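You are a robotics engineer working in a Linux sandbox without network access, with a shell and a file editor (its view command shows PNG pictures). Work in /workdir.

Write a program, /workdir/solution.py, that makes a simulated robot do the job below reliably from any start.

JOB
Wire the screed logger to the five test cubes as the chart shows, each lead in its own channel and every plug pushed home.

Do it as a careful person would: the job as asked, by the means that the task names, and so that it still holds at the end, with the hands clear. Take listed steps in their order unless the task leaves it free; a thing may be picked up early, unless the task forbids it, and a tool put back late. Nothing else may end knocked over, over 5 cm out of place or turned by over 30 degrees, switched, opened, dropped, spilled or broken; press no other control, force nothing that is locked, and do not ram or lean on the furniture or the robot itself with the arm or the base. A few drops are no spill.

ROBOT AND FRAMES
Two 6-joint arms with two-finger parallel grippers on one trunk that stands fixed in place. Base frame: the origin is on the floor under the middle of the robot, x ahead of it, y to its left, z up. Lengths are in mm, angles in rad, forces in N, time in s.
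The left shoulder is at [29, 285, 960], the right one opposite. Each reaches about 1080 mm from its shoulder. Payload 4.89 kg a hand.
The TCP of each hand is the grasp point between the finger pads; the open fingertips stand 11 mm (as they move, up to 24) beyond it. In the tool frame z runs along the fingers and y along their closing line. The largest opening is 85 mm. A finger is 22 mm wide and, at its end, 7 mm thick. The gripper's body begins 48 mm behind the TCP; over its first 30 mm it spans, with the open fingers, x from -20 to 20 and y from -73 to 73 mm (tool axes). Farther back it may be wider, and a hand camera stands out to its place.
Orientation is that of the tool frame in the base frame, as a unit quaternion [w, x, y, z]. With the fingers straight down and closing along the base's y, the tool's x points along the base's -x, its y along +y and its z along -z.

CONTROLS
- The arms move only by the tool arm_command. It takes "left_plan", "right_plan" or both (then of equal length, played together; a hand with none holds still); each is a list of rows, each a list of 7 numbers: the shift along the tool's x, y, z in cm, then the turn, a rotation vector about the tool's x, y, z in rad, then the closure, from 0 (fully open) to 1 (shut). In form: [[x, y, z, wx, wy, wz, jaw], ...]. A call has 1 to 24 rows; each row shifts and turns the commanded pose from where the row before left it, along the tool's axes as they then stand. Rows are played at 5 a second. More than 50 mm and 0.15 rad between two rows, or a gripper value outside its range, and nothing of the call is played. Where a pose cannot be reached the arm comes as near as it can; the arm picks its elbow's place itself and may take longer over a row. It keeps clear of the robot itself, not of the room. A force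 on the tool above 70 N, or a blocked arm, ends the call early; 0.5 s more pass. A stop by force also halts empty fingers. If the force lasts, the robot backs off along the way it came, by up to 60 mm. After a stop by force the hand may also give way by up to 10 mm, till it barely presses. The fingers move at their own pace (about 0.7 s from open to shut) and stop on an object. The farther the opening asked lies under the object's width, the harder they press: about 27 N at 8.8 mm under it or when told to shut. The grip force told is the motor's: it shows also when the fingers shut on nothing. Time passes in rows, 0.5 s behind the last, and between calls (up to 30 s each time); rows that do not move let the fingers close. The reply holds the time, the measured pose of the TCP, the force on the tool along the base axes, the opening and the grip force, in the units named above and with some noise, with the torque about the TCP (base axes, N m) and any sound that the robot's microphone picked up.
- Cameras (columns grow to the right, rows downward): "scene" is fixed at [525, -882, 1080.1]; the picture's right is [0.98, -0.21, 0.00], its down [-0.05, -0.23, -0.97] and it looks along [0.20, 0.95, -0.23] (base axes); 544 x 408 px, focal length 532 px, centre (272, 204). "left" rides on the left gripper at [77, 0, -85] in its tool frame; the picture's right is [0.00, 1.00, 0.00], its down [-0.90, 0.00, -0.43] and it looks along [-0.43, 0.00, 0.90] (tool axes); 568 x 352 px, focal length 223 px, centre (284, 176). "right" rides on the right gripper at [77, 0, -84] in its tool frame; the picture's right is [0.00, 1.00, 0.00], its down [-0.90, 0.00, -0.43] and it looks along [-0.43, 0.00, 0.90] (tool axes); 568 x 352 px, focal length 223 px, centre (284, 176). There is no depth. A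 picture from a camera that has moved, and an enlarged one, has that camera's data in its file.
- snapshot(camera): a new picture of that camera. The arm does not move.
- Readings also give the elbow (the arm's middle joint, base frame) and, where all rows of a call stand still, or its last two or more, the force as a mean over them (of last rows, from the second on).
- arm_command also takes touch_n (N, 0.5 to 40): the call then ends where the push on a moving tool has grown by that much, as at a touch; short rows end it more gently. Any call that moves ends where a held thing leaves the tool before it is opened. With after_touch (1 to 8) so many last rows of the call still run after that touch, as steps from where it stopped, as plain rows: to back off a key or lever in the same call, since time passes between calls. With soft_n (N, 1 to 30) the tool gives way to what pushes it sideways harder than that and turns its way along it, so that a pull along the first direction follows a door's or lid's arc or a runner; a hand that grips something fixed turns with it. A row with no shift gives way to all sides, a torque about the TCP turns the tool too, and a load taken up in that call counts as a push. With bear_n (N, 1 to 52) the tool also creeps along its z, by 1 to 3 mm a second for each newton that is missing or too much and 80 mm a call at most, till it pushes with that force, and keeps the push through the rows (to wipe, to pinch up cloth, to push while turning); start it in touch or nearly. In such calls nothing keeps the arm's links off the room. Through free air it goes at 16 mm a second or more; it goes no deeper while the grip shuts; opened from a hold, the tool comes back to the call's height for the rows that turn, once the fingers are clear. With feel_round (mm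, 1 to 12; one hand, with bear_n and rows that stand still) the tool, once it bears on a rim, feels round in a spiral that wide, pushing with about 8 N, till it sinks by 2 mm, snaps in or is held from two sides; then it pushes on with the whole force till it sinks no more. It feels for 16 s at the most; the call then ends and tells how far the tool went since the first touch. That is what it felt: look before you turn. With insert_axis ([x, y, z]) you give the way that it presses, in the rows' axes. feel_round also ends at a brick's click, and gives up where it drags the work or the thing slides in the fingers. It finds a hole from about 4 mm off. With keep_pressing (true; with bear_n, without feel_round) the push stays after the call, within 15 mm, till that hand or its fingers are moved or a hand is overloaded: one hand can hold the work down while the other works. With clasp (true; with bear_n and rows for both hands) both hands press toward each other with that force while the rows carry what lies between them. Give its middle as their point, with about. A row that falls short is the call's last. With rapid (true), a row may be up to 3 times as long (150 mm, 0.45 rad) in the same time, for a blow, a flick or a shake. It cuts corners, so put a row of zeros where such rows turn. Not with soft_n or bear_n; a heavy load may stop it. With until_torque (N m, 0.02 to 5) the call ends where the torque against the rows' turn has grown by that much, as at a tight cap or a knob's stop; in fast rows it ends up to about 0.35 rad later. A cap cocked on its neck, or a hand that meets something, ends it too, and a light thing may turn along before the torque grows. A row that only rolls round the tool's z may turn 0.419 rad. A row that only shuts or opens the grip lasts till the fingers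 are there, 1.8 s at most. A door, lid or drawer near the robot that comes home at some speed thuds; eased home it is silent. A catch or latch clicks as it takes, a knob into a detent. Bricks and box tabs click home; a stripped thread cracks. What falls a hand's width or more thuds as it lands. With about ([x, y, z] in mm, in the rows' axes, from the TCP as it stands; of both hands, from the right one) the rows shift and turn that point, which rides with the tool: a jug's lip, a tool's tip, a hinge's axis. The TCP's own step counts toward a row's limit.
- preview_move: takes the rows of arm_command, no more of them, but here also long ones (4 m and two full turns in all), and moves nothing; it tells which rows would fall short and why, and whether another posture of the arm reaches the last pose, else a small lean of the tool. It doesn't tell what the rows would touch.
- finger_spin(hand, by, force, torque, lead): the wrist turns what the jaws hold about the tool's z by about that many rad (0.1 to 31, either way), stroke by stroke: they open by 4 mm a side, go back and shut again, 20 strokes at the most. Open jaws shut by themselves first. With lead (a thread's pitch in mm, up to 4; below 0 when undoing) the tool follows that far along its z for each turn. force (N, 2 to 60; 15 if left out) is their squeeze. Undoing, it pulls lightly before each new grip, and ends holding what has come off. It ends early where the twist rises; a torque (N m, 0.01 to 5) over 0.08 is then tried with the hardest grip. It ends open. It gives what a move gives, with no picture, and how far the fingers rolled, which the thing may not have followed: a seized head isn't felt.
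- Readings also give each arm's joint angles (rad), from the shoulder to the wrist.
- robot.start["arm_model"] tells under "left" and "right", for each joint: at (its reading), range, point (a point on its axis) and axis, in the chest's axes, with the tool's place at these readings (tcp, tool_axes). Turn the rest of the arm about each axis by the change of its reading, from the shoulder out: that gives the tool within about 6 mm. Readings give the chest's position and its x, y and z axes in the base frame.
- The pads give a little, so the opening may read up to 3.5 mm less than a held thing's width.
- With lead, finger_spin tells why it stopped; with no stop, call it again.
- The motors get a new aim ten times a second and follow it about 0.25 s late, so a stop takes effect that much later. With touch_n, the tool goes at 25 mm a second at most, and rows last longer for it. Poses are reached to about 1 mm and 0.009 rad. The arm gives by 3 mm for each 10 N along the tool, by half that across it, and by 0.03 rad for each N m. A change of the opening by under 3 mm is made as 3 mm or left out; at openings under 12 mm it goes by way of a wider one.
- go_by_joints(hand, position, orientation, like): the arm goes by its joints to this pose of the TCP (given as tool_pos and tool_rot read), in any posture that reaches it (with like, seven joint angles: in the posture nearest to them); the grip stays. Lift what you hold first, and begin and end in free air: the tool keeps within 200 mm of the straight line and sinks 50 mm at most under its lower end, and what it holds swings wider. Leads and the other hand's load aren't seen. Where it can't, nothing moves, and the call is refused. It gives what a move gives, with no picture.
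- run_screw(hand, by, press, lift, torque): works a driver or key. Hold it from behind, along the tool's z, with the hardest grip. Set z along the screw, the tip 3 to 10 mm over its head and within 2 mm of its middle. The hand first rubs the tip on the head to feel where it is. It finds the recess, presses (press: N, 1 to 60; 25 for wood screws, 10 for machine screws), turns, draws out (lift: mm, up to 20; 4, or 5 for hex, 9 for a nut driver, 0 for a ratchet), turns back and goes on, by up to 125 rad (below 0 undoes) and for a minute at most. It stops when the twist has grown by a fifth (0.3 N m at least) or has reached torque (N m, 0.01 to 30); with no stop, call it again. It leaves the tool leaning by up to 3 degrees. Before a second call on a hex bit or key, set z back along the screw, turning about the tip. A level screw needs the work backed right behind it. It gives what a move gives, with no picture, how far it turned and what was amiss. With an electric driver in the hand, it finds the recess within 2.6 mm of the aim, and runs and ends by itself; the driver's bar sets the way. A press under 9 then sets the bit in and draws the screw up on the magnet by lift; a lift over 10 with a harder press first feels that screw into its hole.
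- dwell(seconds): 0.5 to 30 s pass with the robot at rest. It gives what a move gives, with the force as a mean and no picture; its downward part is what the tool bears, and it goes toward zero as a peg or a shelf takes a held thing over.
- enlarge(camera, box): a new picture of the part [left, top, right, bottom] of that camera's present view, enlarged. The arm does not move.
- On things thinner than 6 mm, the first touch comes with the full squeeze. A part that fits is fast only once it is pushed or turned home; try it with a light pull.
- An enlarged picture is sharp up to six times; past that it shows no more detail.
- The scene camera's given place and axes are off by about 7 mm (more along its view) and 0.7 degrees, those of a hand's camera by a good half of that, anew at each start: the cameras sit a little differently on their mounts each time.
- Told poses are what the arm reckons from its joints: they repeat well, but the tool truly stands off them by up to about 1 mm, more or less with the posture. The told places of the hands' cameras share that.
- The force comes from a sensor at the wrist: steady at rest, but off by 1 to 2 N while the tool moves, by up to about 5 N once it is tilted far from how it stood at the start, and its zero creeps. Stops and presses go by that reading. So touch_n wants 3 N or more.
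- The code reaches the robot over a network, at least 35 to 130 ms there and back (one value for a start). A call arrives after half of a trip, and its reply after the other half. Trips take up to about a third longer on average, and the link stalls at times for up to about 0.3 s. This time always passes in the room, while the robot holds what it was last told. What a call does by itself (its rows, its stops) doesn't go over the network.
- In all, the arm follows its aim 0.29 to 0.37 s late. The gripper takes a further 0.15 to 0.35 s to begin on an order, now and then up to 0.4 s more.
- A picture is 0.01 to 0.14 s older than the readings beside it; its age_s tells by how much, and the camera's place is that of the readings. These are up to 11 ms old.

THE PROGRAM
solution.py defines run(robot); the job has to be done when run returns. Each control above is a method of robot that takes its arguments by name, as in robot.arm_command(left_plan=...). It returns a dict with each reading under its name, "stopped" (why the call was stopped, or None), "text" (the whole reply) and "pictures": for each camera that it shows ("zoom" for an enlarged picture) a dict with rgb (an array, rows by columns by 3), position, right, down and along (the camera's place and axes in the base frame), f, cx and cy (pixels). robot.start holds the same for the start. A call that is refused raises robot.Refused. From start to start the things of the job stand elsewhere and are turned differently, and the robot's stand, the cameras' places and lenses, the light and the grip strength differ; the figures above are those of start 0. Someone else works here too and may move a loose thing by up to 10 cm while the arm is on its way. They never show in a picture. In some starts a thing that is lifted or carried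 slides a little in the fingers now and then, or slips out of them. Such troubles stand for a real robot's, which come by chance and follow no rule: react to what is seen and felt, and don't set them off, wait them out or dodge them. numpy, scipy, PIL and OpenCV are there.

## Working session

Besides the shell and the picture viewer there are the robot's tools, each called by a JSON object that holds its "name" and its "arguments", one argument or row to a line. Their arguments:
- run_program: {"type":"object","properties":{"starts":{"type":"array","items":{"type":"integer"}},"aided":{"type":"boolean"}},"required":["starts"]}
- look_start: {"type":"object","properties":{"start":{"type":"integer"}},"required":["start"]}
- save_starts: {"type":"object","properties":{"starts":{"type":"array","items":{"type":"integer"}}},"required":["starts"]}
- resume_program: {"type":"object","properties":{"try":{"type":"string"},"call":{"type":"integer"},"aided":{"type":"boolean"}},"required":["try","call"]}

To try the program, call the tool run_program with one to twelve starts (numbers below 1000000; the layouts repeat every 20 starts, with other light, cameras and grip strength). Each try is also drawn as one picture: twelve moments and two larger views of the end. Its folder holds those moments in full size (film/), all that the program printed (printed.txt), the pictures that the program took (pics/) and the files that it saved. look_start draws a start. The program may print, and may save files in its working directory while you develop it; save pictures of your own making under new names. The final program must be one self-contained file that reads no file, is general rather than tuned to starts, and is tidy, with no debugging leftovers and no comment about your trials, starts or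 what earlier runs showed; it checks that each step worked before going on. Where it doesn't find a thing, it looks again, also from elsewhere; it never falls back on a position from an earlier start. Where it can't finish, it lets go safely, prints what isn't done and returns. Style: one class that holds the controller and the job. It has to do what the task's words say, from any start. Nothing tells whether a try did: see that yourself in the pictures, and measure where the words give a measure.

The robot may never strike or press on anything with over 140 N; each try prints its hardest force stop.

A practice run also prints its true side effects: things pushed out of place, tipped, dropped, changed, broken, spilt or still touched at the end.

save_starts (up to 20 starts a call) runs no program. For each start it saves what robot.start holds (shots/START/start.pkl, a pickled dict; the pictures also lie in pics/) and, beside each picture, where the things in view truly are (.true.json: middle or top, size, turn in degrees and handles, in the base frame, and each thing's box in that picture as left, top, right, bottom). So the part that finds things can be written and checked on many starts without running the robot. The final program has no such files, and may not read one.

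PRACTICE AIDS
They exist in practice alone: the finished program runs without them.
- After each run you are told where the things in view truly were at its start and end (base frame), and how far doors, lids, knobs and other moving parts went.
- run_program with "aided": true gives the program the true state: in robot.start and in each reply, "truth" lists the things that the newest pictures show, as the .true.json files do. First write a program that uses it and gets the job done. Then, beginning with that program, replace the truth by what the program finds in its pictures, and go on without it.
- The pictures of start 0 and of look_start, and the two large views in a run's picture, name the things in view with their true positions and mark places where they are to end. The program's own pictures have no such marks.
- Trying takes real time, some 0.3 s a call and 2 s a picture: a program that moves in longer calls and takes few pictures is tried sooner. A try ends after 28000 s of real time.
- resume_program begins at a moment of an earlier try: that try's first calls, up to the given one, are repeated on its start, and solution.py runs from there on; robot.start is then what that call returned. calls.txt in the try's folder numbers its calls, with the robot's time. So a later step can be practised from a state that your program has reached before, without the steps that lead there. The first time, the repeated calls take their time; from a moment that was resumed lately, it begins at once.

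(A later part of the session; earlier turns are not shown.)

```bash
cd /workdir; cat src/b_sock.py; dev/build.sh final; awk 'length>120{print FILENAME": "FNR}' solution.py; python - <<'E'
import ast,re,collections
s=open('/workdir/solution.py').read(); t=ast.parse(s)
names=collections.Counter(re.findall(r'[A-Za-z_]\w*',s))
for n in ast.walk(t):
    if isinstance(n,(ast.FunctionDef,)) and names[n.name]<2: print('unused def',n.name)
    if isinstance(n,ast.FunctionDef):
        st={x.id for x in ast.walk(n) if isinstance(x,ast.Name) and isinstance(x.ctx,ast.Store)}|{a.arg for a in n.args.args}
        ld={x.id for x in ast.walk(n) if isinstance(x,ast.Name) and isinstance(x.ctx,ast.Load)}
        if st-ld-{'_','self'}: print(n.name,'unused',st-ld-{'_'})
for n in t.body:
    if isinstance(n,ast.Assign):
        for x in ast.walk(n.targets[0]):
            if isinstance(x,ast.Name) and names[x.id]<2: print('unused const',x.id)
import builtins
top={x.id for n in t.body if isinstance(n,ast.Assign) for x in ast.walk(n.targets[0]) if isinstance(x,ast.Name)}|{n.name for n in ast.walk(t) if isinstance(n,(ast.FunctionDef,ast.ClassDef))}|{a.asname or a.name for n in t.body if isinstance(n,(ast.Import,ast.ImportFrom)) for a in n.names}|set(dir(builtins))
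for n in ast.walk(t):
    if isinstance(n,ast.FunctionDef) and n.col_offset<=4:
        st={x.id for x in ast.walk(n) if isinstance(x,ast.Name) and isinstance(x.ctx,ast.Store)}|{x.arg for x in ast.walk(n) if isinstance(x,ast.arg)}|{x.name for x in ast.walk(n) if isinstance(x,ast.ExceptHandler)}
        u={x.id for x in ast.walk(n) if isinstance(x,ast.Name) and isinstance(x.ctx,ast.Load)}-st-top
        if u: print('free in',n.name,u)
E
```

```text
# ---------------------------------------------------------------- sockets

def match_socket(view, guess, yaw, kind, search, step=0.5):
    """Find a socket's "collar", "disc" or "rim", the "arch" of its collar that no plug hides, or all
    five "channels", on the face through guess. Gives the point and the score of the match."""
    if not in_picture(view, project(view, guess), 6):
        return guess, 0.0
    half = {"collar": 19.0, "arch": 19.0, "disc": 13.0, "rim": 5.0, "channels": 13.0}[kind]
    offsets = np.arange(-2, 3) * CHANNEL_PITCH if kind == "channels" else np.zeros(1)
    wide, high = np.broadcast_to(search, 2)
    half_wide = half + offsets[-1]
    grid = face_grid(guess, yaw, span(-half_wide - wide, half_wide + wide, step),
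                     -span(-half - high, half + high, step))
    red, green, blue = np.moveaxis(pick(view.rgb, project(view, grid)), -1, 0)
    across, down = np.meshgrid(span(-half_wide, half_wide, step), span(-half, half, step))
    radius = np.min([np.hypot(across - offset, down) for offset in offsets], axis=0)
    soft = max(step, pixel_size(view, guess))

    def disc(size):
        return 0.5 - 0.5 * np.tanh((radius - size) / soft)

    if kind in ("collar", "arch"):
        image, template = red - (green + blue) / 2, disc(COLLAR_RADIUS) - disc(DISC_RADIUS)
    elif kind == "rim":
        grey = np.minimum(np.minimum(red, green), blue)
        image = cv2.morphologyEx(grey, cv2.MORPH_TOPHAT, np.ones((round(1.6 / step),) * 2))
        template = disc(RIM_RADIUS + 0.35) - disc(RIM_RADIUS - 0.35)
    else:
        image, template = green - 0.6 * red, -disc(DISC_RADIUS)
    mask = np.float32((down < 0) & (radius > PLUG_RADIUS + 0.8)) if kind == "arch" else None
    scores = cv2.matchTemplate(image, template.astype(np.float32), cv2.TM_CCOEFF_NORMED, mask=mask)
    scores[~(np.abs(scores) <= 1)] = 0
    row, column = np.unravel_index(scores.argmax(), scores.shape)
    if not (0 < row < scores.shape[0] - 1 and 0 < column < scores.shape[1] - 1):
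        return guess, 0.0
    across, up = peak(scores[row], column) * step - wide, high - peak(scores[:, column], row) * step
    return guess - across * frame(yaw)[:, 1] + up * UP, float(scores[row, column])


def find_collars(view):
    """Rough places of the cubes' orange collars in a view; their size gives the distance."""
    red, green, blue = np.moveaxis(view.rgb, -1, 0)
    orange = blur((red - green - 2 * np.maximum(0, blue - green)) / (red + 30), 3)
    found = []
    for pixel in local_maxima(orange, 13, 0.08)[:40]:
        direction = ray(view, pixel)
        if direction[0] < 0.2 or any(np.linalg.norm(project(view, p) - pixel) < 12 for p in found):
            continue
        point, score = max((match_socket(view, view.place + direction * distance, 0.0, "collar", 12, 1.0)
                            for distance in np.geomspace(180, 800, 30)), key=lambda match: match[1])
        if score > 0.85 and all(np.linalg.norm(project(view, p) - project(view, point)) > 6 for p in found):
            found.append(point)
    return found


def pair_collars(first, second):
    """Places of the collars that two views show, from left to right."""
    ones, others = find_collars(first), find_collars(second)
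    if not ones or not others:
        return []
    gaps = np.linalg.norm((np.array(ones)[:, None] - np.array(others)) * [0.5, 1, 0.5], axis=-1)
    pairs = [(i, j) for i, j in zip(*linear_sum_assignment(np.minimum(gaps, 50))) if gaps[i, j] < 50]
    if not pairs:
        return []
    places = [cross_rays([(first, ones[i]), (second, others[j])]) for i, j in pairs]
    height = np.median(places, axis=0)[2]
    for view, points, paired in zip((first, second), (ones, others), zip(*pairs)):
        places += [at_height(view, project(view, point), height) for i, point in enumerate(points)
                   if i not in paired and abs(point[2] - height) < 45]
    return sorted((p for p in places if abs(p[2] - height) < 15), key=lambda p: -p[1])


def face_yaw(view, socket):
    """The turn of a cube's face: that at which its edges and its label lie level."""
    yaws = np.radians(span(-40, 40, 0.5))
    sharpness = []
    for yaw in yaws:
        grid = face_grid(socket, yaw, span(-31, 31, 0.5), span(-40, 40, 0.25))
        profile = pick(view.rgb, project(view, grid)).mean(axis=(1, 2))
        sharpness.append(np.sum(np.diff(profile) ** 2))
    return yaws[0] + peak(sharpness, int(np.argmax(sharpness))) * (yaws[1] - yaws[0])


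def lettering(view, socket, yaw, margin=0):
    """The logger's face over its middle socket, as seen from straight before it; a pixel is a millimetre."""
    grid = face_grid(socket, yaw, span(-90 - margin, 90 + margin, 1), -span(-45 - margin, -11 + margin, 1))
    return pick(view.rgb, project(view, grid)).mean(axis=-1)


def find_lettering(view, pattern, socket):
    """Where the middle socket is now and how the logger is turned, with the score of the match."""
    for search in (100, 20, 4):
        matches = []
        for yaw in span(-0.5, 0.5, 0.01 if search < 10 else 0.05):
            scores = cv2.matchTemplate(lettering(view, socket, yaw, search), pattern, cv2.TM_CCOEFF_NORMED)
            row, column = np.unravel_index(scores.argmax(), scores.shape)
            across, down = peak(scores[row], column) - search, peak(scores[:, column], row) - search
            matches.append((scores[row, column], yaw, across, down))
        score, yaw, across, down = max(matches)
        middle = socket - across * frame(yaw)[:, 1] + (28 - down) * UP
        socket = at_height(view, project(view, middle), socket[2] + 28) - 28 * UP
    return socket, yaw, score


def adjust_cameras(sights, points):
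    """Fit both cameras' mounting errors and the points to sights (view, point's index, pixel)."""
    hands = np.array([list(SIDE).index(view.hand) for view, _, _ in sights])
    indices = np.array([index for _, index, _ in sights])
    places = np.array([view.told_place for view, _, _ in sights])
    axes = np.array([view.told_axes for view, _, _ in sights])
    bearings = np.array([(pixel - view.centre) / view.f for view, _, pixel in sights])
    spread = np.r_[np.tile([3.5, 3.5, 3.5, 0.006, 0.006, 0.006], 2), np.full(points.size, 30.0)]
    start = np.r_[np.zeros(12), points.ravel()]

    def residuals(x):
        errors, fitted = x[:12].reshape(2, 6), x[12:].reshape(-1, 3)
        local = np.einsum("nij,ni->nj", axes, fitted[indices] - places) - errors[hands, :3]
        local = Rotation.from_rotvec(-errors[hands, 3:]).apply(local)
        return np.r_[(local[:, :2] / local[:, 2:] - bearings).ravel() / 0.001, (x - start) / spread]

    fit = least_squares(residuals, start, loss="soft_l1", x_scale=spread)
    return dict(zip(SIDE, fit.x[:12].reshape(2, 6))), fit.x[12:].reshape(-1, 3), np.median(np.abs(fit.fun))


# ---------------------------------------------------------------- chart and labels

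def tint(rgb, colour):
    """How strongly the pixels have one of the four hues, from 0 to 1."""
    red, green, blue = np.moveaxis(rgb, -1, 0)
    excess = {"red": (red - np.maximum(green, blue) - np.abs(green - blue)) / 0.4,
              "yellow": (np.minimum(red, green) - blue - np.abs(red - np.clip(red, green, 1.2 * green))) / 0.35,
              "blue": (blue - np.maximum(red, green)) / 0.32,
              "green": (green - np.maximum(red, blue)) / 0.3}[colour]
    return np.clip(excess / (rgb.max(axis=-1) + 15), 0, 1)


def balanced(view):
    """The picture without its colour cast, taking the most common colour for grey."""
    pixels = view.rgb[::3, ::3].reshape(-1, 3)
    top, bottom = pixels.max(axis=1), pixels.min(axis=1)
    greys = pixels[(top > 60) & (top < 250) & (top - bottom < 0.25 * top)]
    if len(greys) < 200:
        return view.rgb
    cast = np.median(greys / greys.mean(axis=1, keepdims=True), axis=0)
    return (view.rgb / cast).astype(np.float32)


def chart_bars(view):
    """The two ends of each coloured bar of the chart, as pixels: the reader's left one first."""
    rgb, choices = balanced(view), []
    for colour in COLOURS[:4]:
        _, labels, stats, _ = cv2.connectedComponentsWithStats((tint(rgb, colour) > 0.5).astype(np.uint8))
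        bars = []
        for label in np.argsort(-stats[1:, cv2.CC_STAT_AREA])[:6] + 1:
            pixels = np.argwhere(labels == label)[:, ::-1].astype(float)
            if len(pixels) < 30:
                continue
            spreads, directions = np.linalg.eigh(np.cov(pixels.T))
            if spreads[1] > 25 * spreads[0]:
                half = directions[:, 1] * np.sqrt(3 * spreads[1])
                ends = [pixels.mean(axis=0) - half, pixels.mean(axis=0) + half]
                bars.append(sorted(ends, key=lambda end: -ray(view, end)[1]))
        choices.append(bars)

    def disorder(bars):
        bars = np.array(bars)
        along = bars[:, 1] - bars[:, 0]
        length = np.linalg.norm(along, axis=1).mean()
        return (along.std(axis=0).sum() + (bars.mean(axis=1) @ unit(along[0])).std()) / length

    best = min(itertools.product(*choices), key=disorder, default=None)
    return dict(zip(COLOURS, np.array(best))) if best and disorder(best) < 0.3 else None


def word_shape(grey, least):
    """The dark lettering in a crop, scaled to a fixed box, and its width over its height."""
    paper = cv2.morphologyEx(grey, cv2.MORPH_CLOSE, np.ones((len(grey) // 2,) * 2))
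    ink = 1 - grey / np.maximum(paper, 1)
    stats = cv2.connectedComponentsWithStats((ink > 0.5 * np.percentile(ink, 98)).astype(np.uint8))[2]
    left, top, width, height = stats[1:, :4].T
    letters = (height > least) & (top > 0) & (top + height < len(grey))
    letters &= (left > 0) & (left + width < grey.shape[1])
    if not letters.any():
        return None
    letters &= np.abs(height - np.median(height[letters])) < 0.3 * height.clip(max=np.median(height[letters]))
    if not letters.any():
        return None
    box = ink[top[letters].min():(top + height)[letters].max(), left[letters].min():(left + width)[letters].max()]
    shape = blur(cv2.resize(box, (120, 20), interpolation=cv2.INTER_AREA), 1.0)
    return unit((shape - shape.mean()).ravel()), box.shape[1] / box.shape[0]


def read_chart(view):
    """The chart's rows from the top down, each as a colour and the shape of its cube's name.
    The white bar is known by its outline."""
    bars = chart_bars(view)
    if bars is None:
        return None
    order = sorted(bars, key=lambda colour: -ray(view, bars[colour].mean(axis=0))[2])
    ends = np.array([bars[colour] for colour in order]).reshape(-1, 2)
    length, pitch, best = 240, 64, None
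    for gap in range(5):
        flat = np.array([(x, (row + 1) * pitch) for row in range(5) if row != gap for x in (0, length)], float)
        warp = cv2.findHomography(flat, ends)[0]
        misfit = np.abs(cv2.perspectiveTransform(flat[None], warp)[0] - ends).max()
        if misfit > 0.03 * np.linalg.norm(ends[1] - ends[0]):
            continue
        sheet = cv2.warpPerspective(view.rgb.mean(axis=-1), warp, (int(2.15 * length), 6 * pitch),
                                    flags=cv2.INTER_LINEAR | cv2.WARP_INVERSE_MAP)
        middle = (gap + 1) * pitch
        profile = np.percentile(sheet[middle - 16:middle + 17, 10:length - 10], 75, axis=1)
        outline = (profile[13:20].min() - max(profile[:13].min(), profile[20:].min())) / (profile.max() + 1)
        if outline > (best[0] if best else 0.12):
            best = outline, gap, sheet
    if best is None:
        return None
    _, gap, sheet = best
    order.insert(gap, "white")
    words = [word_shape(sheet[row * pitch + 24:row * pitch + 94, length + 6:], 12) for row in range(5)]
    return list(zip(order, words)) if all(words) else None


def read_label(view, socket, yaw):
    grid = face_grid(socket, yaw, span(-33, 33, 0.25), -span(-32, -17, 0.25))
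    return word_shape(pick(view.rgb, project(view, grid)).mean(axis=-1), 14)


def cubes_near(view, socket, reach):
    """The socket's place, the turn and the label of each cube within reach of a place, the nearest first."""
    steps = np.arange(-(reach // 30), reach // 30 + 1) * 30.0
    for shift in sorted(lattice(steps, steps, [0.0]), key=np.linalg.norm):
        point, score = match_socket(view, socket + shift, 0.0, "arch", 23)
        if score > 0.8:
            place = at_height(view, project(view, point), socket[2])
            yaw = face_yaw(view, place)
            label = read_label(view, place, yaw)
            if label:
                yield place, yaw, label


def match_words(names, labels):
    """Which label goes with each name, or None where that is in doubt."""
    scores = np.array([[name[0] @ label[0] for label in labels] for name in names])
    totals = sorted((scores[range(5), order].sum(), order) for order in itertools.permutations(range(5)))
    order = totals[-1][1]
    return order if totals[-1][0] - totals[-2][0] > 0.2 and scores[range(5), order].min() > 0.5 else None


1442 lines
unused def __init__
free in disc {'radius', 'soft'}
free in residuals {'bearings', 'indices', 'places', 'axes', 'start', 'hands'}
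free in sample {'axes', 'view', 'poses', 'maps'}
free in bare {'colour'}
```

{"name": "run_program", "arguments": {
  "starts": [400,401,402,404,406,407,408,409,410,412,413,415]
}}

```text
start 400: the program ran to its end; ended at 846 s after 466 calls; force stops 0; side effects: none; picture: runs/038_start400/film.png
truly, at the start (base frame, mm): red lead middle [640.0, 94.0, 744.0]; red plug middle [742.0, 112.0, 747.0], turned -93.0 degrees; red plug middle [734.0, 55.0, 747.0], turned -98.0 degrees; yellow lead middle [682.0, 192.0, 743.0]; yellow plug middle [760.0, 259.0, 747.0], turned -66.0 degrees; yellow plug middle [784.0, 205.0, 747.0], turned -67.0 degrees; blue lead middle [626.0, -318.0, 744.0]; blue plug middle [724.0, -285.0, 747.0], turned -87.0 degrees; blue plug middle [725.0, -345.0, 747.0], turned -89.0 degrees; green lead middle [679.0, -63.0, 743.0]; green plug middle [781.0, -50.0, 747.0], turned -99.0 degrees; green plug middle [771.0, -109.0, 747.0], turned -99.0 degrees; white lead middle [660.0, -231.0, 743.0]; white plug middle [749.0, -178.0, 747.0], turned -76.0 degrees; white plug middle [763.0, -236.0, 747.0], turned -76.0 degrees; mortar cube middle [871.0, -317.0, 775.0], turned -95.0 degrees
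truly, at the end (base frame, mm): red lead middle [737.0, 91.0, 756.0]; red plug middle [826.0, 202.0, 775.0], turned -90.0 degrees; red plug middle [826.0, -14.0, 775.0], turned -90.0 degrees; yellow lead middle [731.0, 42.0, 756.0]; yellow plug middle [826.0, 124.0, 775.0], turned -90.0 degrees; yellow plug middle [826.0, -52.0, 775.0], turned -90.0 degrees; blue lead middle [737.0, -202.0, 761.0]; blue plug middle [826.0, -91.0, 775.0], turned -89.0 degrees; blue plug middle [826.0, -318.0, 775.0], turned -90.0 degrees; green lead middle [732.0, -41.0, 755.0]; green plug middle [826.0, 46.0, 775.0], turned -90.0 degrees; green plug middle [826.0, -128.0, 775.0], turned -90.0 degrees; white lead middle [730.0, -194.0, 756.0]; white plug middle [826.0, -166.0, 775.0], turned -90.0 degrees; white plug middle [826.0, -226.0, 775.0], turned -90.0 degrees; dark stain pot middle [663.0, 515.0, 763.0], turned -90.0 degrees

start 401: the program ran to its end; ended at 843 s after 461 calls; force stops 0; side effects: none; picture: runs/038_start401/film.png
truly, at the start (base frame, mm): red lead middle [590.0, 124.0, 738.0]; red plug middle [685.0, 161.0, 747.0], turned -86.0 degrees; red plug middle [690.0, 103.0, 747.0], turned -86.0 degrees; yellow lead middle [644.0, 304.0, 743.0]; yellow plug middle [747.0, 315.0, 747.0], turned -101.0 degrees; yellow plug middle [735.0, 256.0, 747.0], turned -101.0 degrees; blue lead middle [628.0, -277.0, 744.0]; blue plug middle [717.0, -235.0, 747.0], turned -84.0 degrees; blue plug middle [735.0, -300.0, 747.0], turned -85.0 degrees; green lead middle [626.0, -22.0, 743.0]; green plug middle [727.0, -4.0, 747.0], turned -97.0 degrees; green plug middle [720.0, -63.0, 747.0], turned -97.0 degrees; white lead middle [635.0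, -162.0, 743.0]; white plug middle [748.0, -143.0, 747.0], turned -95.0 degrees; white plug middle [718.0, -202.0, 747.0], turned -97.0 degrees; cement cube middle [873.0, 174.0, 775.0], turned -90.0 degrees
truly, at the end (base frame, mm): red lead middle [736.0, 141.0, 758.0]; red plug middle [826.0, 251.0, 775.0], turned -90.0 degrees; red plug middle [826.0, 36.0, 775.0], turned -90.0 degrees; yellow lead middle [731.0, 85.0, 757.0]; yellow plug middle [826.0, 174.0, 775.0], turned -90.0 degrees; yellow plug middle [826.0, -2.0, 775.0], turned -90.0 degrees; blue lead middle [733.0, -148.0, 768.0]; blue plug middle [826.0, -40.0, 775.0], turned -90.0 degrees; blue plug middle [826.0, -254.0, 775.0], turned -90.0 degrees; green lead middle [732.0, 8.0, 755.0]; green plug middle [826.0, 96.0, 775.0], turned -90.0 degrees; green plug middle [826.0, -78.0, 775.0], turned -90.0 degrees; white lead middle [751.0, -105.0, 768.0]; white plug middle [826.0, -116.0, 775.0], turned -90.0 degrees; white plug middle [826.0, -176.0, 775.0], turned -90.0 degrees; dark stain pot middle [663.0, 565.0, 763.0], turned -90.0 degrees

start 402: the program ran to its end; ended at 824 s after 455 calls; force stops 0; side effects: none; picture: runs/038_start402/film.png
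truly, at the start (base frame, mm): red lead middle [678.0, 110.0, 743.0]; red plug middle [773.0, 150.0, 747.0], turned -84.0 degrees; red plug middle [779.0, 90.0, 747.0], turned -84.0 degrees; yellow lead middle [646.0, 315.0, 743.0]; yellow plug middle [745.0, 343.0, 747.0], turned -92.0 degrees; yellow plug middle [743.0, 283.0, 747.0], turned -92.0 degrees; blue lead middle [704.0, -321.0, 743.0]; blue plug middle [789.0, -263.0, 747.0], turned -73.0 degrees; blue plug middle [807.0, -320.0, 747.0], turned -73.0 degrees; green lead middle [690.0, -37.0, 743.0]; green plug middle [781.0, 10.0, 747.0], turned -80.0 degrees; green plug middle [792.0, -49.0, 747.0], turned -80.0 degrees; white lead middle [666.0, -122.0, 744.0]; white plug middle [767.0, -100.0, 747.0], turned -92.0 degrees; white plug middle [762.0, -160.0, 747.0], turned -95.0 degrees; mortar cube middle [873.0, -254.0, 775.0], turned -90.0 degrees
truly, at the end (base frame, mm): red lead middle [737.0, 143.0, 755.0]; red plug middle [826.0, 252.0, 775.0], turned -90.0 degrees; red plug middle [826.0, 36.0, 775.0], turned -90.0 degrees; yellow lead middle [731.0, 84.0, 757.0]; yellow plug middle [826.0, 174.0, 775.0], turned -90.0 degrees; yellow plug middle [826.0, -2.0, 775.0], turned -90.0 degrees; blue lead middle [735.0, -144.0, 760.0]; blue plug middle [826.0, -40.0, 775.0], turned -90.0 degrees; blue plug middle [826.0, -254.0, 775.0], turned -90.0 degrees; green lead middle [732.0, 9.0, 755.0]; green plug middle [826.0, 96.0, 775.0], turned -90.0 degrees; green plug middle [826.0, -78.0, 775.0], turned -90.0 degrees; white lead middle [730.0, -146.0, 756.0]; white plug middle [826.0, -116.0, 775.0], turned -90.0 degrees; white plug middle [826.0, -176.0, 775.0], turned -90.0 degrees; mortar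 cube middle [874.0, -254.0, 775.0], turned -90.0 degrees

start 404: the program ran to its end; ended at 862 s after 459 calls; force stops 0; side effects: none; picture: runs/038_start404/film.png
truly, at the start (base frame, mm): red lead middle [683.0, 61.0, 743.0]; red plug middle [784.0, 77.0, 747.0], turned -98.0 degrees; red plug middle [776.0, 18.0, 747.0], turned -98.0 degrees; yellow lead middle [689.0, 238.0, 743.0]; yellow plug middle [791.0, 253.0, 747.0], turned -99.0 degrees; yellow plug middle [782.0, 194.0, 747.0], turned -99.0 degrees; blue lead middle [723.0, -420.0, 743.0]; blue plug middle [825.0, -407.0, 747.0], turned -100.0 degrees; blue plug middle [815.0, -466.0, 747.0], turned -100.0 degrees; green lead middle [731.0, -78.0, 743.0]; green plug middle [825.0, -34.0, 747.0], turned -82.0 degrees; green plug middle [833.0, -93.0, 747.0], turned -82.0 degrees; white lead middle [679.0, -249.0, 743.0]; white plug middle [777.0, -217.0, 747.0], turned -89.0 degrees; white plug middle [778.0, -277.0, 747.0], turned -89.0 degrees
truly, at the end (base frame, mm): red lead middle [787.0, 42.0, 756.0]; red plug middle [876.0, 151.0, 775.0], turned -90.0 degrees; red plug middle [876.0, -64.0, 775.0], turned -90.0 degrees; yellow lead middle [781.0, -16.0, 756.0]; yellow plug middle [876.0, 74.0, 775.0], turned -90.0 degrees; yellow plug middle [876.0, -102.0, 775.0], turned -90.0 degrees; blue lead middle [786.0, -251.0, 756.0]; blue plug middle [876.0, -140.0, 775.0], turned -89.0 degrees; blue plug middle [876.0, -366.0, 775.0], turned -90.0 degrees; green lead middle [782.0, -92.0, 754.0]; green plug middle [876.0, -4.0, 775.0], turned -90.0 degrees; green plug middle [876.0, -178.0, 775.0], turned -90.0 degrees; white lead middle [790.0, -270.0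, 758.0]; white plug middle [876.0, -216.0, 775.0], turned -90.0 degrees; white plug middle [876.0, -276.0, 775.0], turned -90.0 degrees; dark stain pot middle [713.0, 465.0, 763.0], turned -90.0 degrees

start 406: the program ran to its end; ended at 865 s after 463 calls; force stops 0; side effects: none; picture: runs/038_start406/film.png
truly, at the start (base frame, mm): red lead middle [646.0, -28.0, 745.0]; red plug middle [714.0, 50.0, 747.0], turned -59.0 degrees; red plug middle [743.0, 0.0, 747.0], turned -57.0 degrees; yellow lead middle [633.0, 251.0, 743.0]; yellow plug middle [735.0, 242.0, 747.0], turned -112.0 degrees; yellow plug middle [712.0, 186.0, 747.0], turned -112.0 degrees; blue lead middle [624.0, -427.0, 742.0]; blue plug middle [703.0, -362.0, 747.0], turned -67.0 degrees; blue plug middle [726.0, -417.0, 747.0], turned -67.0 degrees; green lead middle [652.0, -72.0, 743.0]; green plug middle [753.0, -89.0, 747.0], turned -116.0 degrees; green plug middle [727.0, -143.0, 747.0], turned -117.0 degrees; white lead middle [663.0, -308.0, 743.0]; white plug middle [733.0, -235.0, 747.0], turned -57.0 degrees; white plug middle [766.0, -285.0, 747.0], turned -57.0 degrees; mortar cube middle [869.0, -359.0, 775.0], turned -92.0 degrees
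truly, at the end (base frame, mm): red lead middle [737.0, 44.0, 755.0]; red plug middle [826.0, 151.0, 775.0], turned -89.0 degrees; red plug middle [826.0, -64.0, 775.0], turned -91.0 degrees; yellow lead middle [731.0, -17.0, 756.0]; yellow plug middle [826.0, 74.0, 775.0], turned -90.0 degrees; yellow plug middle [826.0, -102.0, 775.0], turned -90.0 degrees; blue lead middle [736.0, -247.0, 760.0]; blue plug middle [826.0, -140.0, 775.0], turned -90.0 degrees; blue plug middle [826.0, -359.0, 775.0], turned -90.0 degrees; green lead middle [732.0, -92.0, 755.0]; green plug middle [826.0, -4.0, 775.0], turned -90.0 degrees; green plug middle [826.0, -178.0, 775.0], turned -90.0 degrees; white lead middle [729.0, -238.0, 755.0]; white plug middle [826.0, -216.0, 775.0], turned -90.0 degrees; white plug middle [826.0, -276.0, 775.0], turned -90.0 degrees; mortar cube middle [874.0, -359.0, 775.0], turned -90.0 degrees

start 407: the program ran to its end; ended at 784 s after 433 calls; force stops 0; side effects: none; picture: runs/038_start407/film.png
truly, at the start (base frame, mm): red lead middle [738.0, 224.0, 743.0]; red plug middle [833.0, 261.0, 747.0], turned -86.0 degrees; red plug middle [838.0, 202.0, 747.0], turned -86.0 degrees; yellow lead middle [722.0, 416.0, 743.0]; yellow plug middle [824.0, 411.0, 747.0], turned -110.0 degrees; yellow plug middle [804.0, 355.0, 747.0], turned -110.0 degrees; blue lead middle [657.0, -264.0, 741.0]; blue plug middle [745.0, -212.0, 747.0], turned -76.0 degrees; blue plug middle [759.0, -269.0, 747.0], turned -76.0 degrees; green lead middle [683.0, 0.0, 743.0]; green plug middle [793.0, 36.0, 747.0], turned -82.0 degrees; green plug middle [772.0, -41.0, 747.0], turned -96.0 degrees; white lead middle [737.0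, -125.0, 743.0]; white plug middle [837.0, -100.0, 747.0], turned -89.0 degrees; white plug middle [834.0, -160.0, 747.0], turned -95.0 degrees; felt buffer middle [783.0, 570.0, 764.0], turned -90.0 degrees
truly, at the end (base frame, mm): red lead middle [787.0, 194.0, 758.0]; red plug middle [876.0, 302.0, 775.0], turned -90.0 degrees; red plug middle [876.0, 86.0, 775.0], turned -90.0 degrees; yellow lead middle [782.0, 134.0, 755.0]; yellow plug middle [876.0, 224.0, 775.0], turned -90.0 degrees; yellow plug middle [876.0, 48.0, 775.0], turned -90.0 degrees; blue lead middle [785.0, -95.0, 760.0]; blue plug middle [876.0, 10.0, 775.0], turned -90.0 degrees; blue plug middle [876.0, -204.0, 775.0], turned -90.0 degrees; green lead middle [782.0, 59.0, 754.0]; green plug middle [876.0, 146.0, 775.0], turned -90.0 degrees; green plug middle [876.0, -28.0, 775.0], turned -91.0 degrees; white lead middle [780.0, -95.0, 756.0]; white plug middle [876.0, -66.0, 775.0], turned -90.0 degrees; white plug middle [876.0, -126.0, 775.0], turned -90.0 degrees; felt buffer middle [783.0, 570.0, 764.0], turned -90.0 degrees

start 408: the program ran to its end; ended at 877 s after 483 calls; force stops 0; side effects: none; picture: runs/038_start408/film.png
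truly, at the start (base frame, mm): red lead middle [726.0, 91.0, 743.0]; red plug middle [800.0, 162.0, 747.0], turned -63.0 degrees; red plug middle [827.0, 109.0, 747.0], turned -63.0 degrees; yellow lead middle [698.0, 236.0, 743.0]; yellow plug middle [793.0, 276.0, 747.0], turned -84.0 degrees; yellow plug middle [799.0, 216.0, 747.0], turned -84.0 degrees; blue lead middle [726.0, -253.0, 743.0]; blue plug middle [828.0, -269.0, 747.0], turned -116.0 degrees; blue plug middle [802.0, -323.0, 747.0], turned -116.0 degrees; green lead middle [724.0, 1.0, 744.0]; green plug middle [818.0, 38.0, 747.0], turned -85.0 degrees; green plug middle [826.0, -21.0, 747.0], turned -84.0 degrees; white lead middle [691.0, -180.0, 744.0]; white plug middle [786.0, -139.0, 747.0], turned -83.0 degrees; white plug middle [792.0, -198.0, 747.0], turned -82.0 degrees
truly, at the end (base frame, mm): red lead middle [787.0, 92.0, 757.0]; red plug middle [876.0, 201.0, 775.0], turned -89.0 degrees; red plug middle [876.0, -14.0, 775.0], turned -90.0 degrees; yellow lead middle [781.0, 34.0, 756.0]; yellow plug middle [876.0, 124.0, 775.0], turned -90.0 degrees; yellow plug middle [876.0, -52.0, 775.0], turned -90.0 degrees; blue lead middle [785.0, -197.0, 759.0]; blue plug middle [876.0, -91.0, 775.0], turned -90.0 degrees; blue plug middle [876.0, -304.0, 775.0], turned -90.0 degrees; green lead middle [782.0, -42.0, 756.0]; green plug middle [876.0, 45.0, 775.0], turned -90.0 degrees; green plug middle [876.0, -128.0, 775.0], turned -90.0 degrees; white lead middle [780.0, -198.0, 756.0]; white plug middle [876.0, -166.0, 775.0], turned -90.0 degrees; white plug middle [876.0, -226.0, 775.0], turned -90.0 degrees; dark stain pot middle [713.0, 515.0, 763.0], turned -90.0 degrees

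start 409: the program ran to its end; ended at 1005 s after 521 calls; force stops 0; side effects: none; picture: runs/038_start409/film.png
truly, at the start (base frame, mm): red lead middle [676.0, 148.0, 743.0]; red plug middle [761.0, 205.0, 747.0], turned -73.0 degrees; red plug middle [778.0, 148.0, 747.0], turned -73.0 degrees; yellow lead middle [714.0, 306.0, 743.0]; yellow plug middle [791.0, 374.0, 747.0], turned -65.0 degrees; yellow plug middle [816.0, 320.0, 747.0], turned -65.0 degrees; blue lead middle [749.0, -265.0, 743.0]; blue plug middle [845.0, -229.0, 747.0], turned -86.0 degrees; blue plug middle [848.0, -288.0, 747.0], turned -86.0 degrees; green lead middle [710.0, 16.0, 743.0]; green plug middle [790.0, 81.0, 747.0], turned -68.0 degrees; green plug middle [813.0, 26.0, 747.0], turned -68.0 degrees; white lead middle [676.0, -99.0, 742.0]; white plug middle [762.0, -43.0, 747.0], turned -74.0 degrees; white plug middle [778.0, -100.0, 747.0], turned -74.0 degrees
truly, at the end (base frame, mm): red lead middle [790.0, 198.0, 754.0]; red plug middle [876.0, 311.0, 775.0], turned -90.0 degrees; red plug middle [876.0, 86.0, 775.0], turned -90.0 degrees; yellow lead middle [782.0, 132.0, 755.0]; yellow plug middle [876.0, 224.0, 775.0], turned -90.0 degrees; yellow plug middle [876.0, 48.0, 775.0], turned -90.0 degrees; blue lead middle [785.0, -94.0, 760.0]; blue plug middle [876.0, 10.0, 775.0], turned -90.0 degrees; blue plug middle [876.0, -204.0, 775.0], turned -90.0 degrees; green lead middle [782.0, 58.0, 755.0]; green plug middle [876.0, 145.0, 775.0], turned -90.0 degrees; green plug middle [876.0, -28.0, 775.0], turned -90.0 degrees; white lead middle [780.0, -98.0, 756.0]; white plug middle [876.0, -66.0, 775.0], turned -90.0 degrees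; white plug middle [876.0, -126.0, 775.0], turned -90.0 degrees; dark stain pot middle [713.0, 615.0, 763.0], turned -90.0 degrees

start 410: the program ran to its end; ended at 786 s after 434 calls; force stops 0; side effects: none; picture: runs/038_start410/film.png
truly, at the start (base frame, mm): red lead middle [737.0, 244.0, 743.0]; red plug middle [820.0, 305.0, 747.0], turned -70.0 degrees; red plug middle [840.0, 248.0, 747.0], turned -73.0 degrees; yellow lead middle [742.0, 401.0, 743.0]; yellow plug middle [822.0, 466.0, 747.0], turned -68.0 degrees; yellow plug middle [845.0, 410.0, 747.0], turned -68.0 degrees; blue lead middle [713.0, -198.0, 743.0]; blue plug middle [808.0, -158.0, 747.0], turned -85.0 degrees; blue plug middle [814.0, -218.0, 747.0], turned -85.0 degrees; green lead middle [711.0, 190.0, 744.0]; green plug middle [808.0, 166.0, 747.0], turned -123.0 degrees; green plug middle [782.0, 113.0, 747.0], turned -119.0 degrees; white lead middle [737.0, -34.0, 743.0]; white plug middle [816.0, 31.0, 747.0], turned -67.0 degrees; white plug middle [840.0, -24.0, 747.0], turned -67.0 degrees; gypsum cube middle [924.0, 360.0, 775.0], turned -90.0 degrees
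truly, at the end (base frame, mm): red lead middle [788.0, 248.0, 758.0]; red plug middle [876.0, 360.0, 775.0], turned -89.0 degrees; red plug middle [876.0, 136.0, 775.0], turned -90.0 degrees; yellow lead middle [782.0, 185.0, 755.0]; yellow plug middle [876.0, 274.0, 775.0], turned -90.0 degrees; yellow plug middle [876.0, 98.0, 775.0], turned -90.0 degrees; blue lead middle [787.0, -44.0, 755.0]; blue plug middle [876.0, 60.0, 775.0], turned -90.0 degrees; blue plug middle [876.0, -154.0, 775.0], turned -90.0 degrees; green lead middle [782.0, 110.0, 753.0]; green plug middle [876.0, 196.0, 775.0], turned -90.0 degrees; green plug middle [876.0, 22.0, 775.0], turned -90.0 degrees; white lead middle [780.0, -46.0, 757.0]; white plug middle [876.0, -16.0, 775.0], turned -90.0 degrees; white plug middle [876.0, -76.0, 775.0], turned -90.0 degrees; dark stain pot middle [713.0, 665.0, 763.0], turned -90.0 degrees

start 412: the program ran to its end; ended at 953 s after 514 calls; force stops 0; side effects: none; picture: runs/038_start412/film.png
truly, at the start (base frame, mm): red lead middle [644.0, 170.0, 743.0]; red plug middle [739.0, 209.0, 747.0], turned -85.0 degrees; red plug middle [744.0, 149.0, 747.0], turned -85.0 degrees; yellow lead middle [650.0, 313.0, 743.0]; yellow plug middle [743.0, 357.0, 747.0], turned -82.0 degrees; yellow plug middle [752.0, 297.0, 747.0], turned -82.0 degrees; blue lead middle [650.0, -269.0, 743.0]; blue plug middle [736.0, -212.0, 747.0], turned -74.0 degrees; blue plug middle [753.0, -270.0, 747.0], turned -74.0 degrees; green lead middle [682.0, 99.0, 746.0]; green plug middle [789.0, 85.0, 747.0], turned -122.0 degrees; green plug middle [757.0, 35.0, 747.0], turned -122.0 degrees; white lead middle [614.0, -72.0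, 742.0]; white plug middle [711.0, -37.0, 747.0], turned -87.0 degrees; white plug middle [714.0, -96.0, 747.0], turned -87.0 degrees; mortar cube middle [873.0, -204.0, 775.0], turned -90.0 degrees
truly, at the end (base frame, mm): red lead middle [737.0, 192.0, 758.0]; red plug middle [826.0, 302.0, 775.0], turned -90.0 degrees; red plug middle [826.0, 86.0, 775.0], turned -90.0 degrees; yellow lead middle [732.0, 139.0, 756.0]; yellow plug middle [826.0, 224.0, 775.0], turned -90.0 degrees; yellow plug middle [826.0, 48.0, 775.0], turned -90.0 degrees; blue lead middle [734.0, -99.0, 757.0]; blue plug middle [826.0, 9.0, 775.0], turned -89.0 degrees; blue plug middle [826.0, -204.0, 775.0], turned -90.0 degrees; green lead middle [732.0, 48.0, 755.0]; green plug middle [826.0, 146.0, 775.0], turned -90.0 degrees; green plug middle [826.0, -28.0, 775.0], turned -90.0 degrees; white lead middle [739.0, -117.0, 758.0]; white plug middle [826.0, -66.0, 775.0], turned -90.0 degrees; white plug middle [826.0, -126.0, 775.0], turned -90.0 degrees; gypsum cube middle [874.0, 302.0, 775.0], turned -90.0 degrees

start 413: the program ran to its end; ended at 889 s after 476 calls; force stops 0; side effects: none; picture: runs/038_start413/film.png
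truly, at the start (base frame, mm): red lead middle [711.0, 202.0, 743.0]; red plug middle [811.0, 221.0, 747.0], turned -96.0 degrees; red plug middle [805.0, 161.0, 747.0], turned -96.0 degrees; yellow lead middle [700.0, 335.0, 743.0]; yellow plug middle [776.0, 404.0, 747.0], turned -65.0 degrees; yellow plug middle [801.0, 350.0, 747.0], turned -65.0 degrees; blue lead middle [723.0, -308.0, 743.0]; blue plug middle [804.0, -245.0, 747.0], turned -69.0 degrees; blue plug middle [825.0, -301.0, 747.0], turned -69.0 degrees; green lead middle [711.0, 42.0, 743.0]; green plug middle [810.0, 71.0, 747.0], turned -90.0 degrees; green plug middle [809.0, 11.0, 747.0], turned -90.0 degrees; white lead middle [700.0, -103.0, 743.0]; white plug middle [784.0, -43.0, 747.0], turned -71.0 degrees; white plug middle [803.0, -100.0, 747.0], turned -71.0 degrees; mortar cube middle [912.0, -206.0, 775.0], turned -89.0 degrees
truly, at the end (base frame, mm): red lead middle [789.0, 196.0, 754.0]; red plug middle [876.0, 307.0, 775.0], turned -90.0 degrees; red plug middle [876.0, 86.0, 775.0], turned -90.0 degrees; yellow lead middle [782.0, 134.0, 756.0]; yellow plug middle [876.0, 224.0, 775.0], turned -90.0 degrees; yellow plug middle [876.0, 48.0, 775.0], turned -90.0 degrees; blue lead middle [784.0, -98.0, 757.0]; blue plug middle [876.0, 9.0, 775.0], turned -90.0 degrees; blue plug middle [876.0, -206.0, 775.0], turned -90.0 degrees; green lead middle [782.0, 58.0, 754.0]; green plug middle [876.0, 146.0, 775.0], turned -90.0 degrees; green plug middle [876.0, -28.0, 775.0], turned -90.0 degrees; white lead middle [789.0, -116.0, 759.0]; white plug middle [876.0, -66.0, 775.0], turned -90.0 degrees; white plug middle [876.0, -126.0, 775.0], turned -90.0 degrees; dark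 stain pot middle [713.0, 615.0, 763.0], turned -90.0 degrees

start 415: the program ran to its end; ended at 855 s after 460 calls; force stops 0; side effects: none; picture: runs/038_start415/film.png
truly, at the start (base frame, mm): red lead middle [659.0, 75.0, 741.0]; red plug middle [749.0, 124.0, 747.0], turned -78.0 degrees; red plug middle [761.0, 67.0, 747.0], turned -78.0 degrees; yellow lead middle [711.0, 223.0, 743.0]; yellow plug middle [808.0, 257.0, 747.0], turned -87.0 degrees; yellow plug middle [811.0, 198.0, 747.0], turned -87.0 degrees; blue lead middle [689.0, -366.0, 743.0]; blue plug middle [760.0, -292.0, 747.0], turned -61.0 degrees; blue plug middle [789.0, -344.0, 747.0], turned -61.0 degrees; green lead middle [735.0, -75.0, 744.0]; green plug middle [813.0, -7.0, 747.0], turned -66.0 degrees; green plug middle [837.0, -62.0, 747.0], turned -65.0 degrees; white lead middle [738.0, -171.0, 744.0]; white plug middle [836.0, -138.0, 747.0], turned -87.0 degrees; white plug middle [837.0, -198.0, 747.0], turned -88.0 degrees; mortar cube middle [912.0, -310.0, 775.0], turned -91.0 degrees
truly, at the end (base frame, mm): red lead middle [787.0, 93.0, 758.0]; red plug middle [876.0, 202.0, 775.0], turned -90.0 degrees; red plug middle [876.0, -14.0, 775.0], turned -90.0 degrees; yellow lead middle [782.0, 39.0, 755.0]; yellow plug middle [876.0, 124.0, 775.0], turned -90.0 degrees; yellow plug middle [876.0, -52.0, 775.0], turned -90.0 degrees; blue lead middle [786.0, -197.0, 761.0]; blue plug middle [876.0, -90.0, 775.0], turned -90.0 degrees; blue plug middle [876.0, -310.0, 775.0], turned -90.0 degrees; green lead middle [782.0, -49.0, 756.0]; green plug middle [876.0, 45.0, 775.0], turned -90.0 degrees; green plug middle [876.0, -128.0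, 775.0], turned -90.0 degrees; white lead middle [781.0, -189.0, 757.0]; white plug middle [876.0, -166.0, 775.0], turned -90.0 degrees; white plug middle [876.0, -226.0, 775.0], turned -90.0 degrees
```

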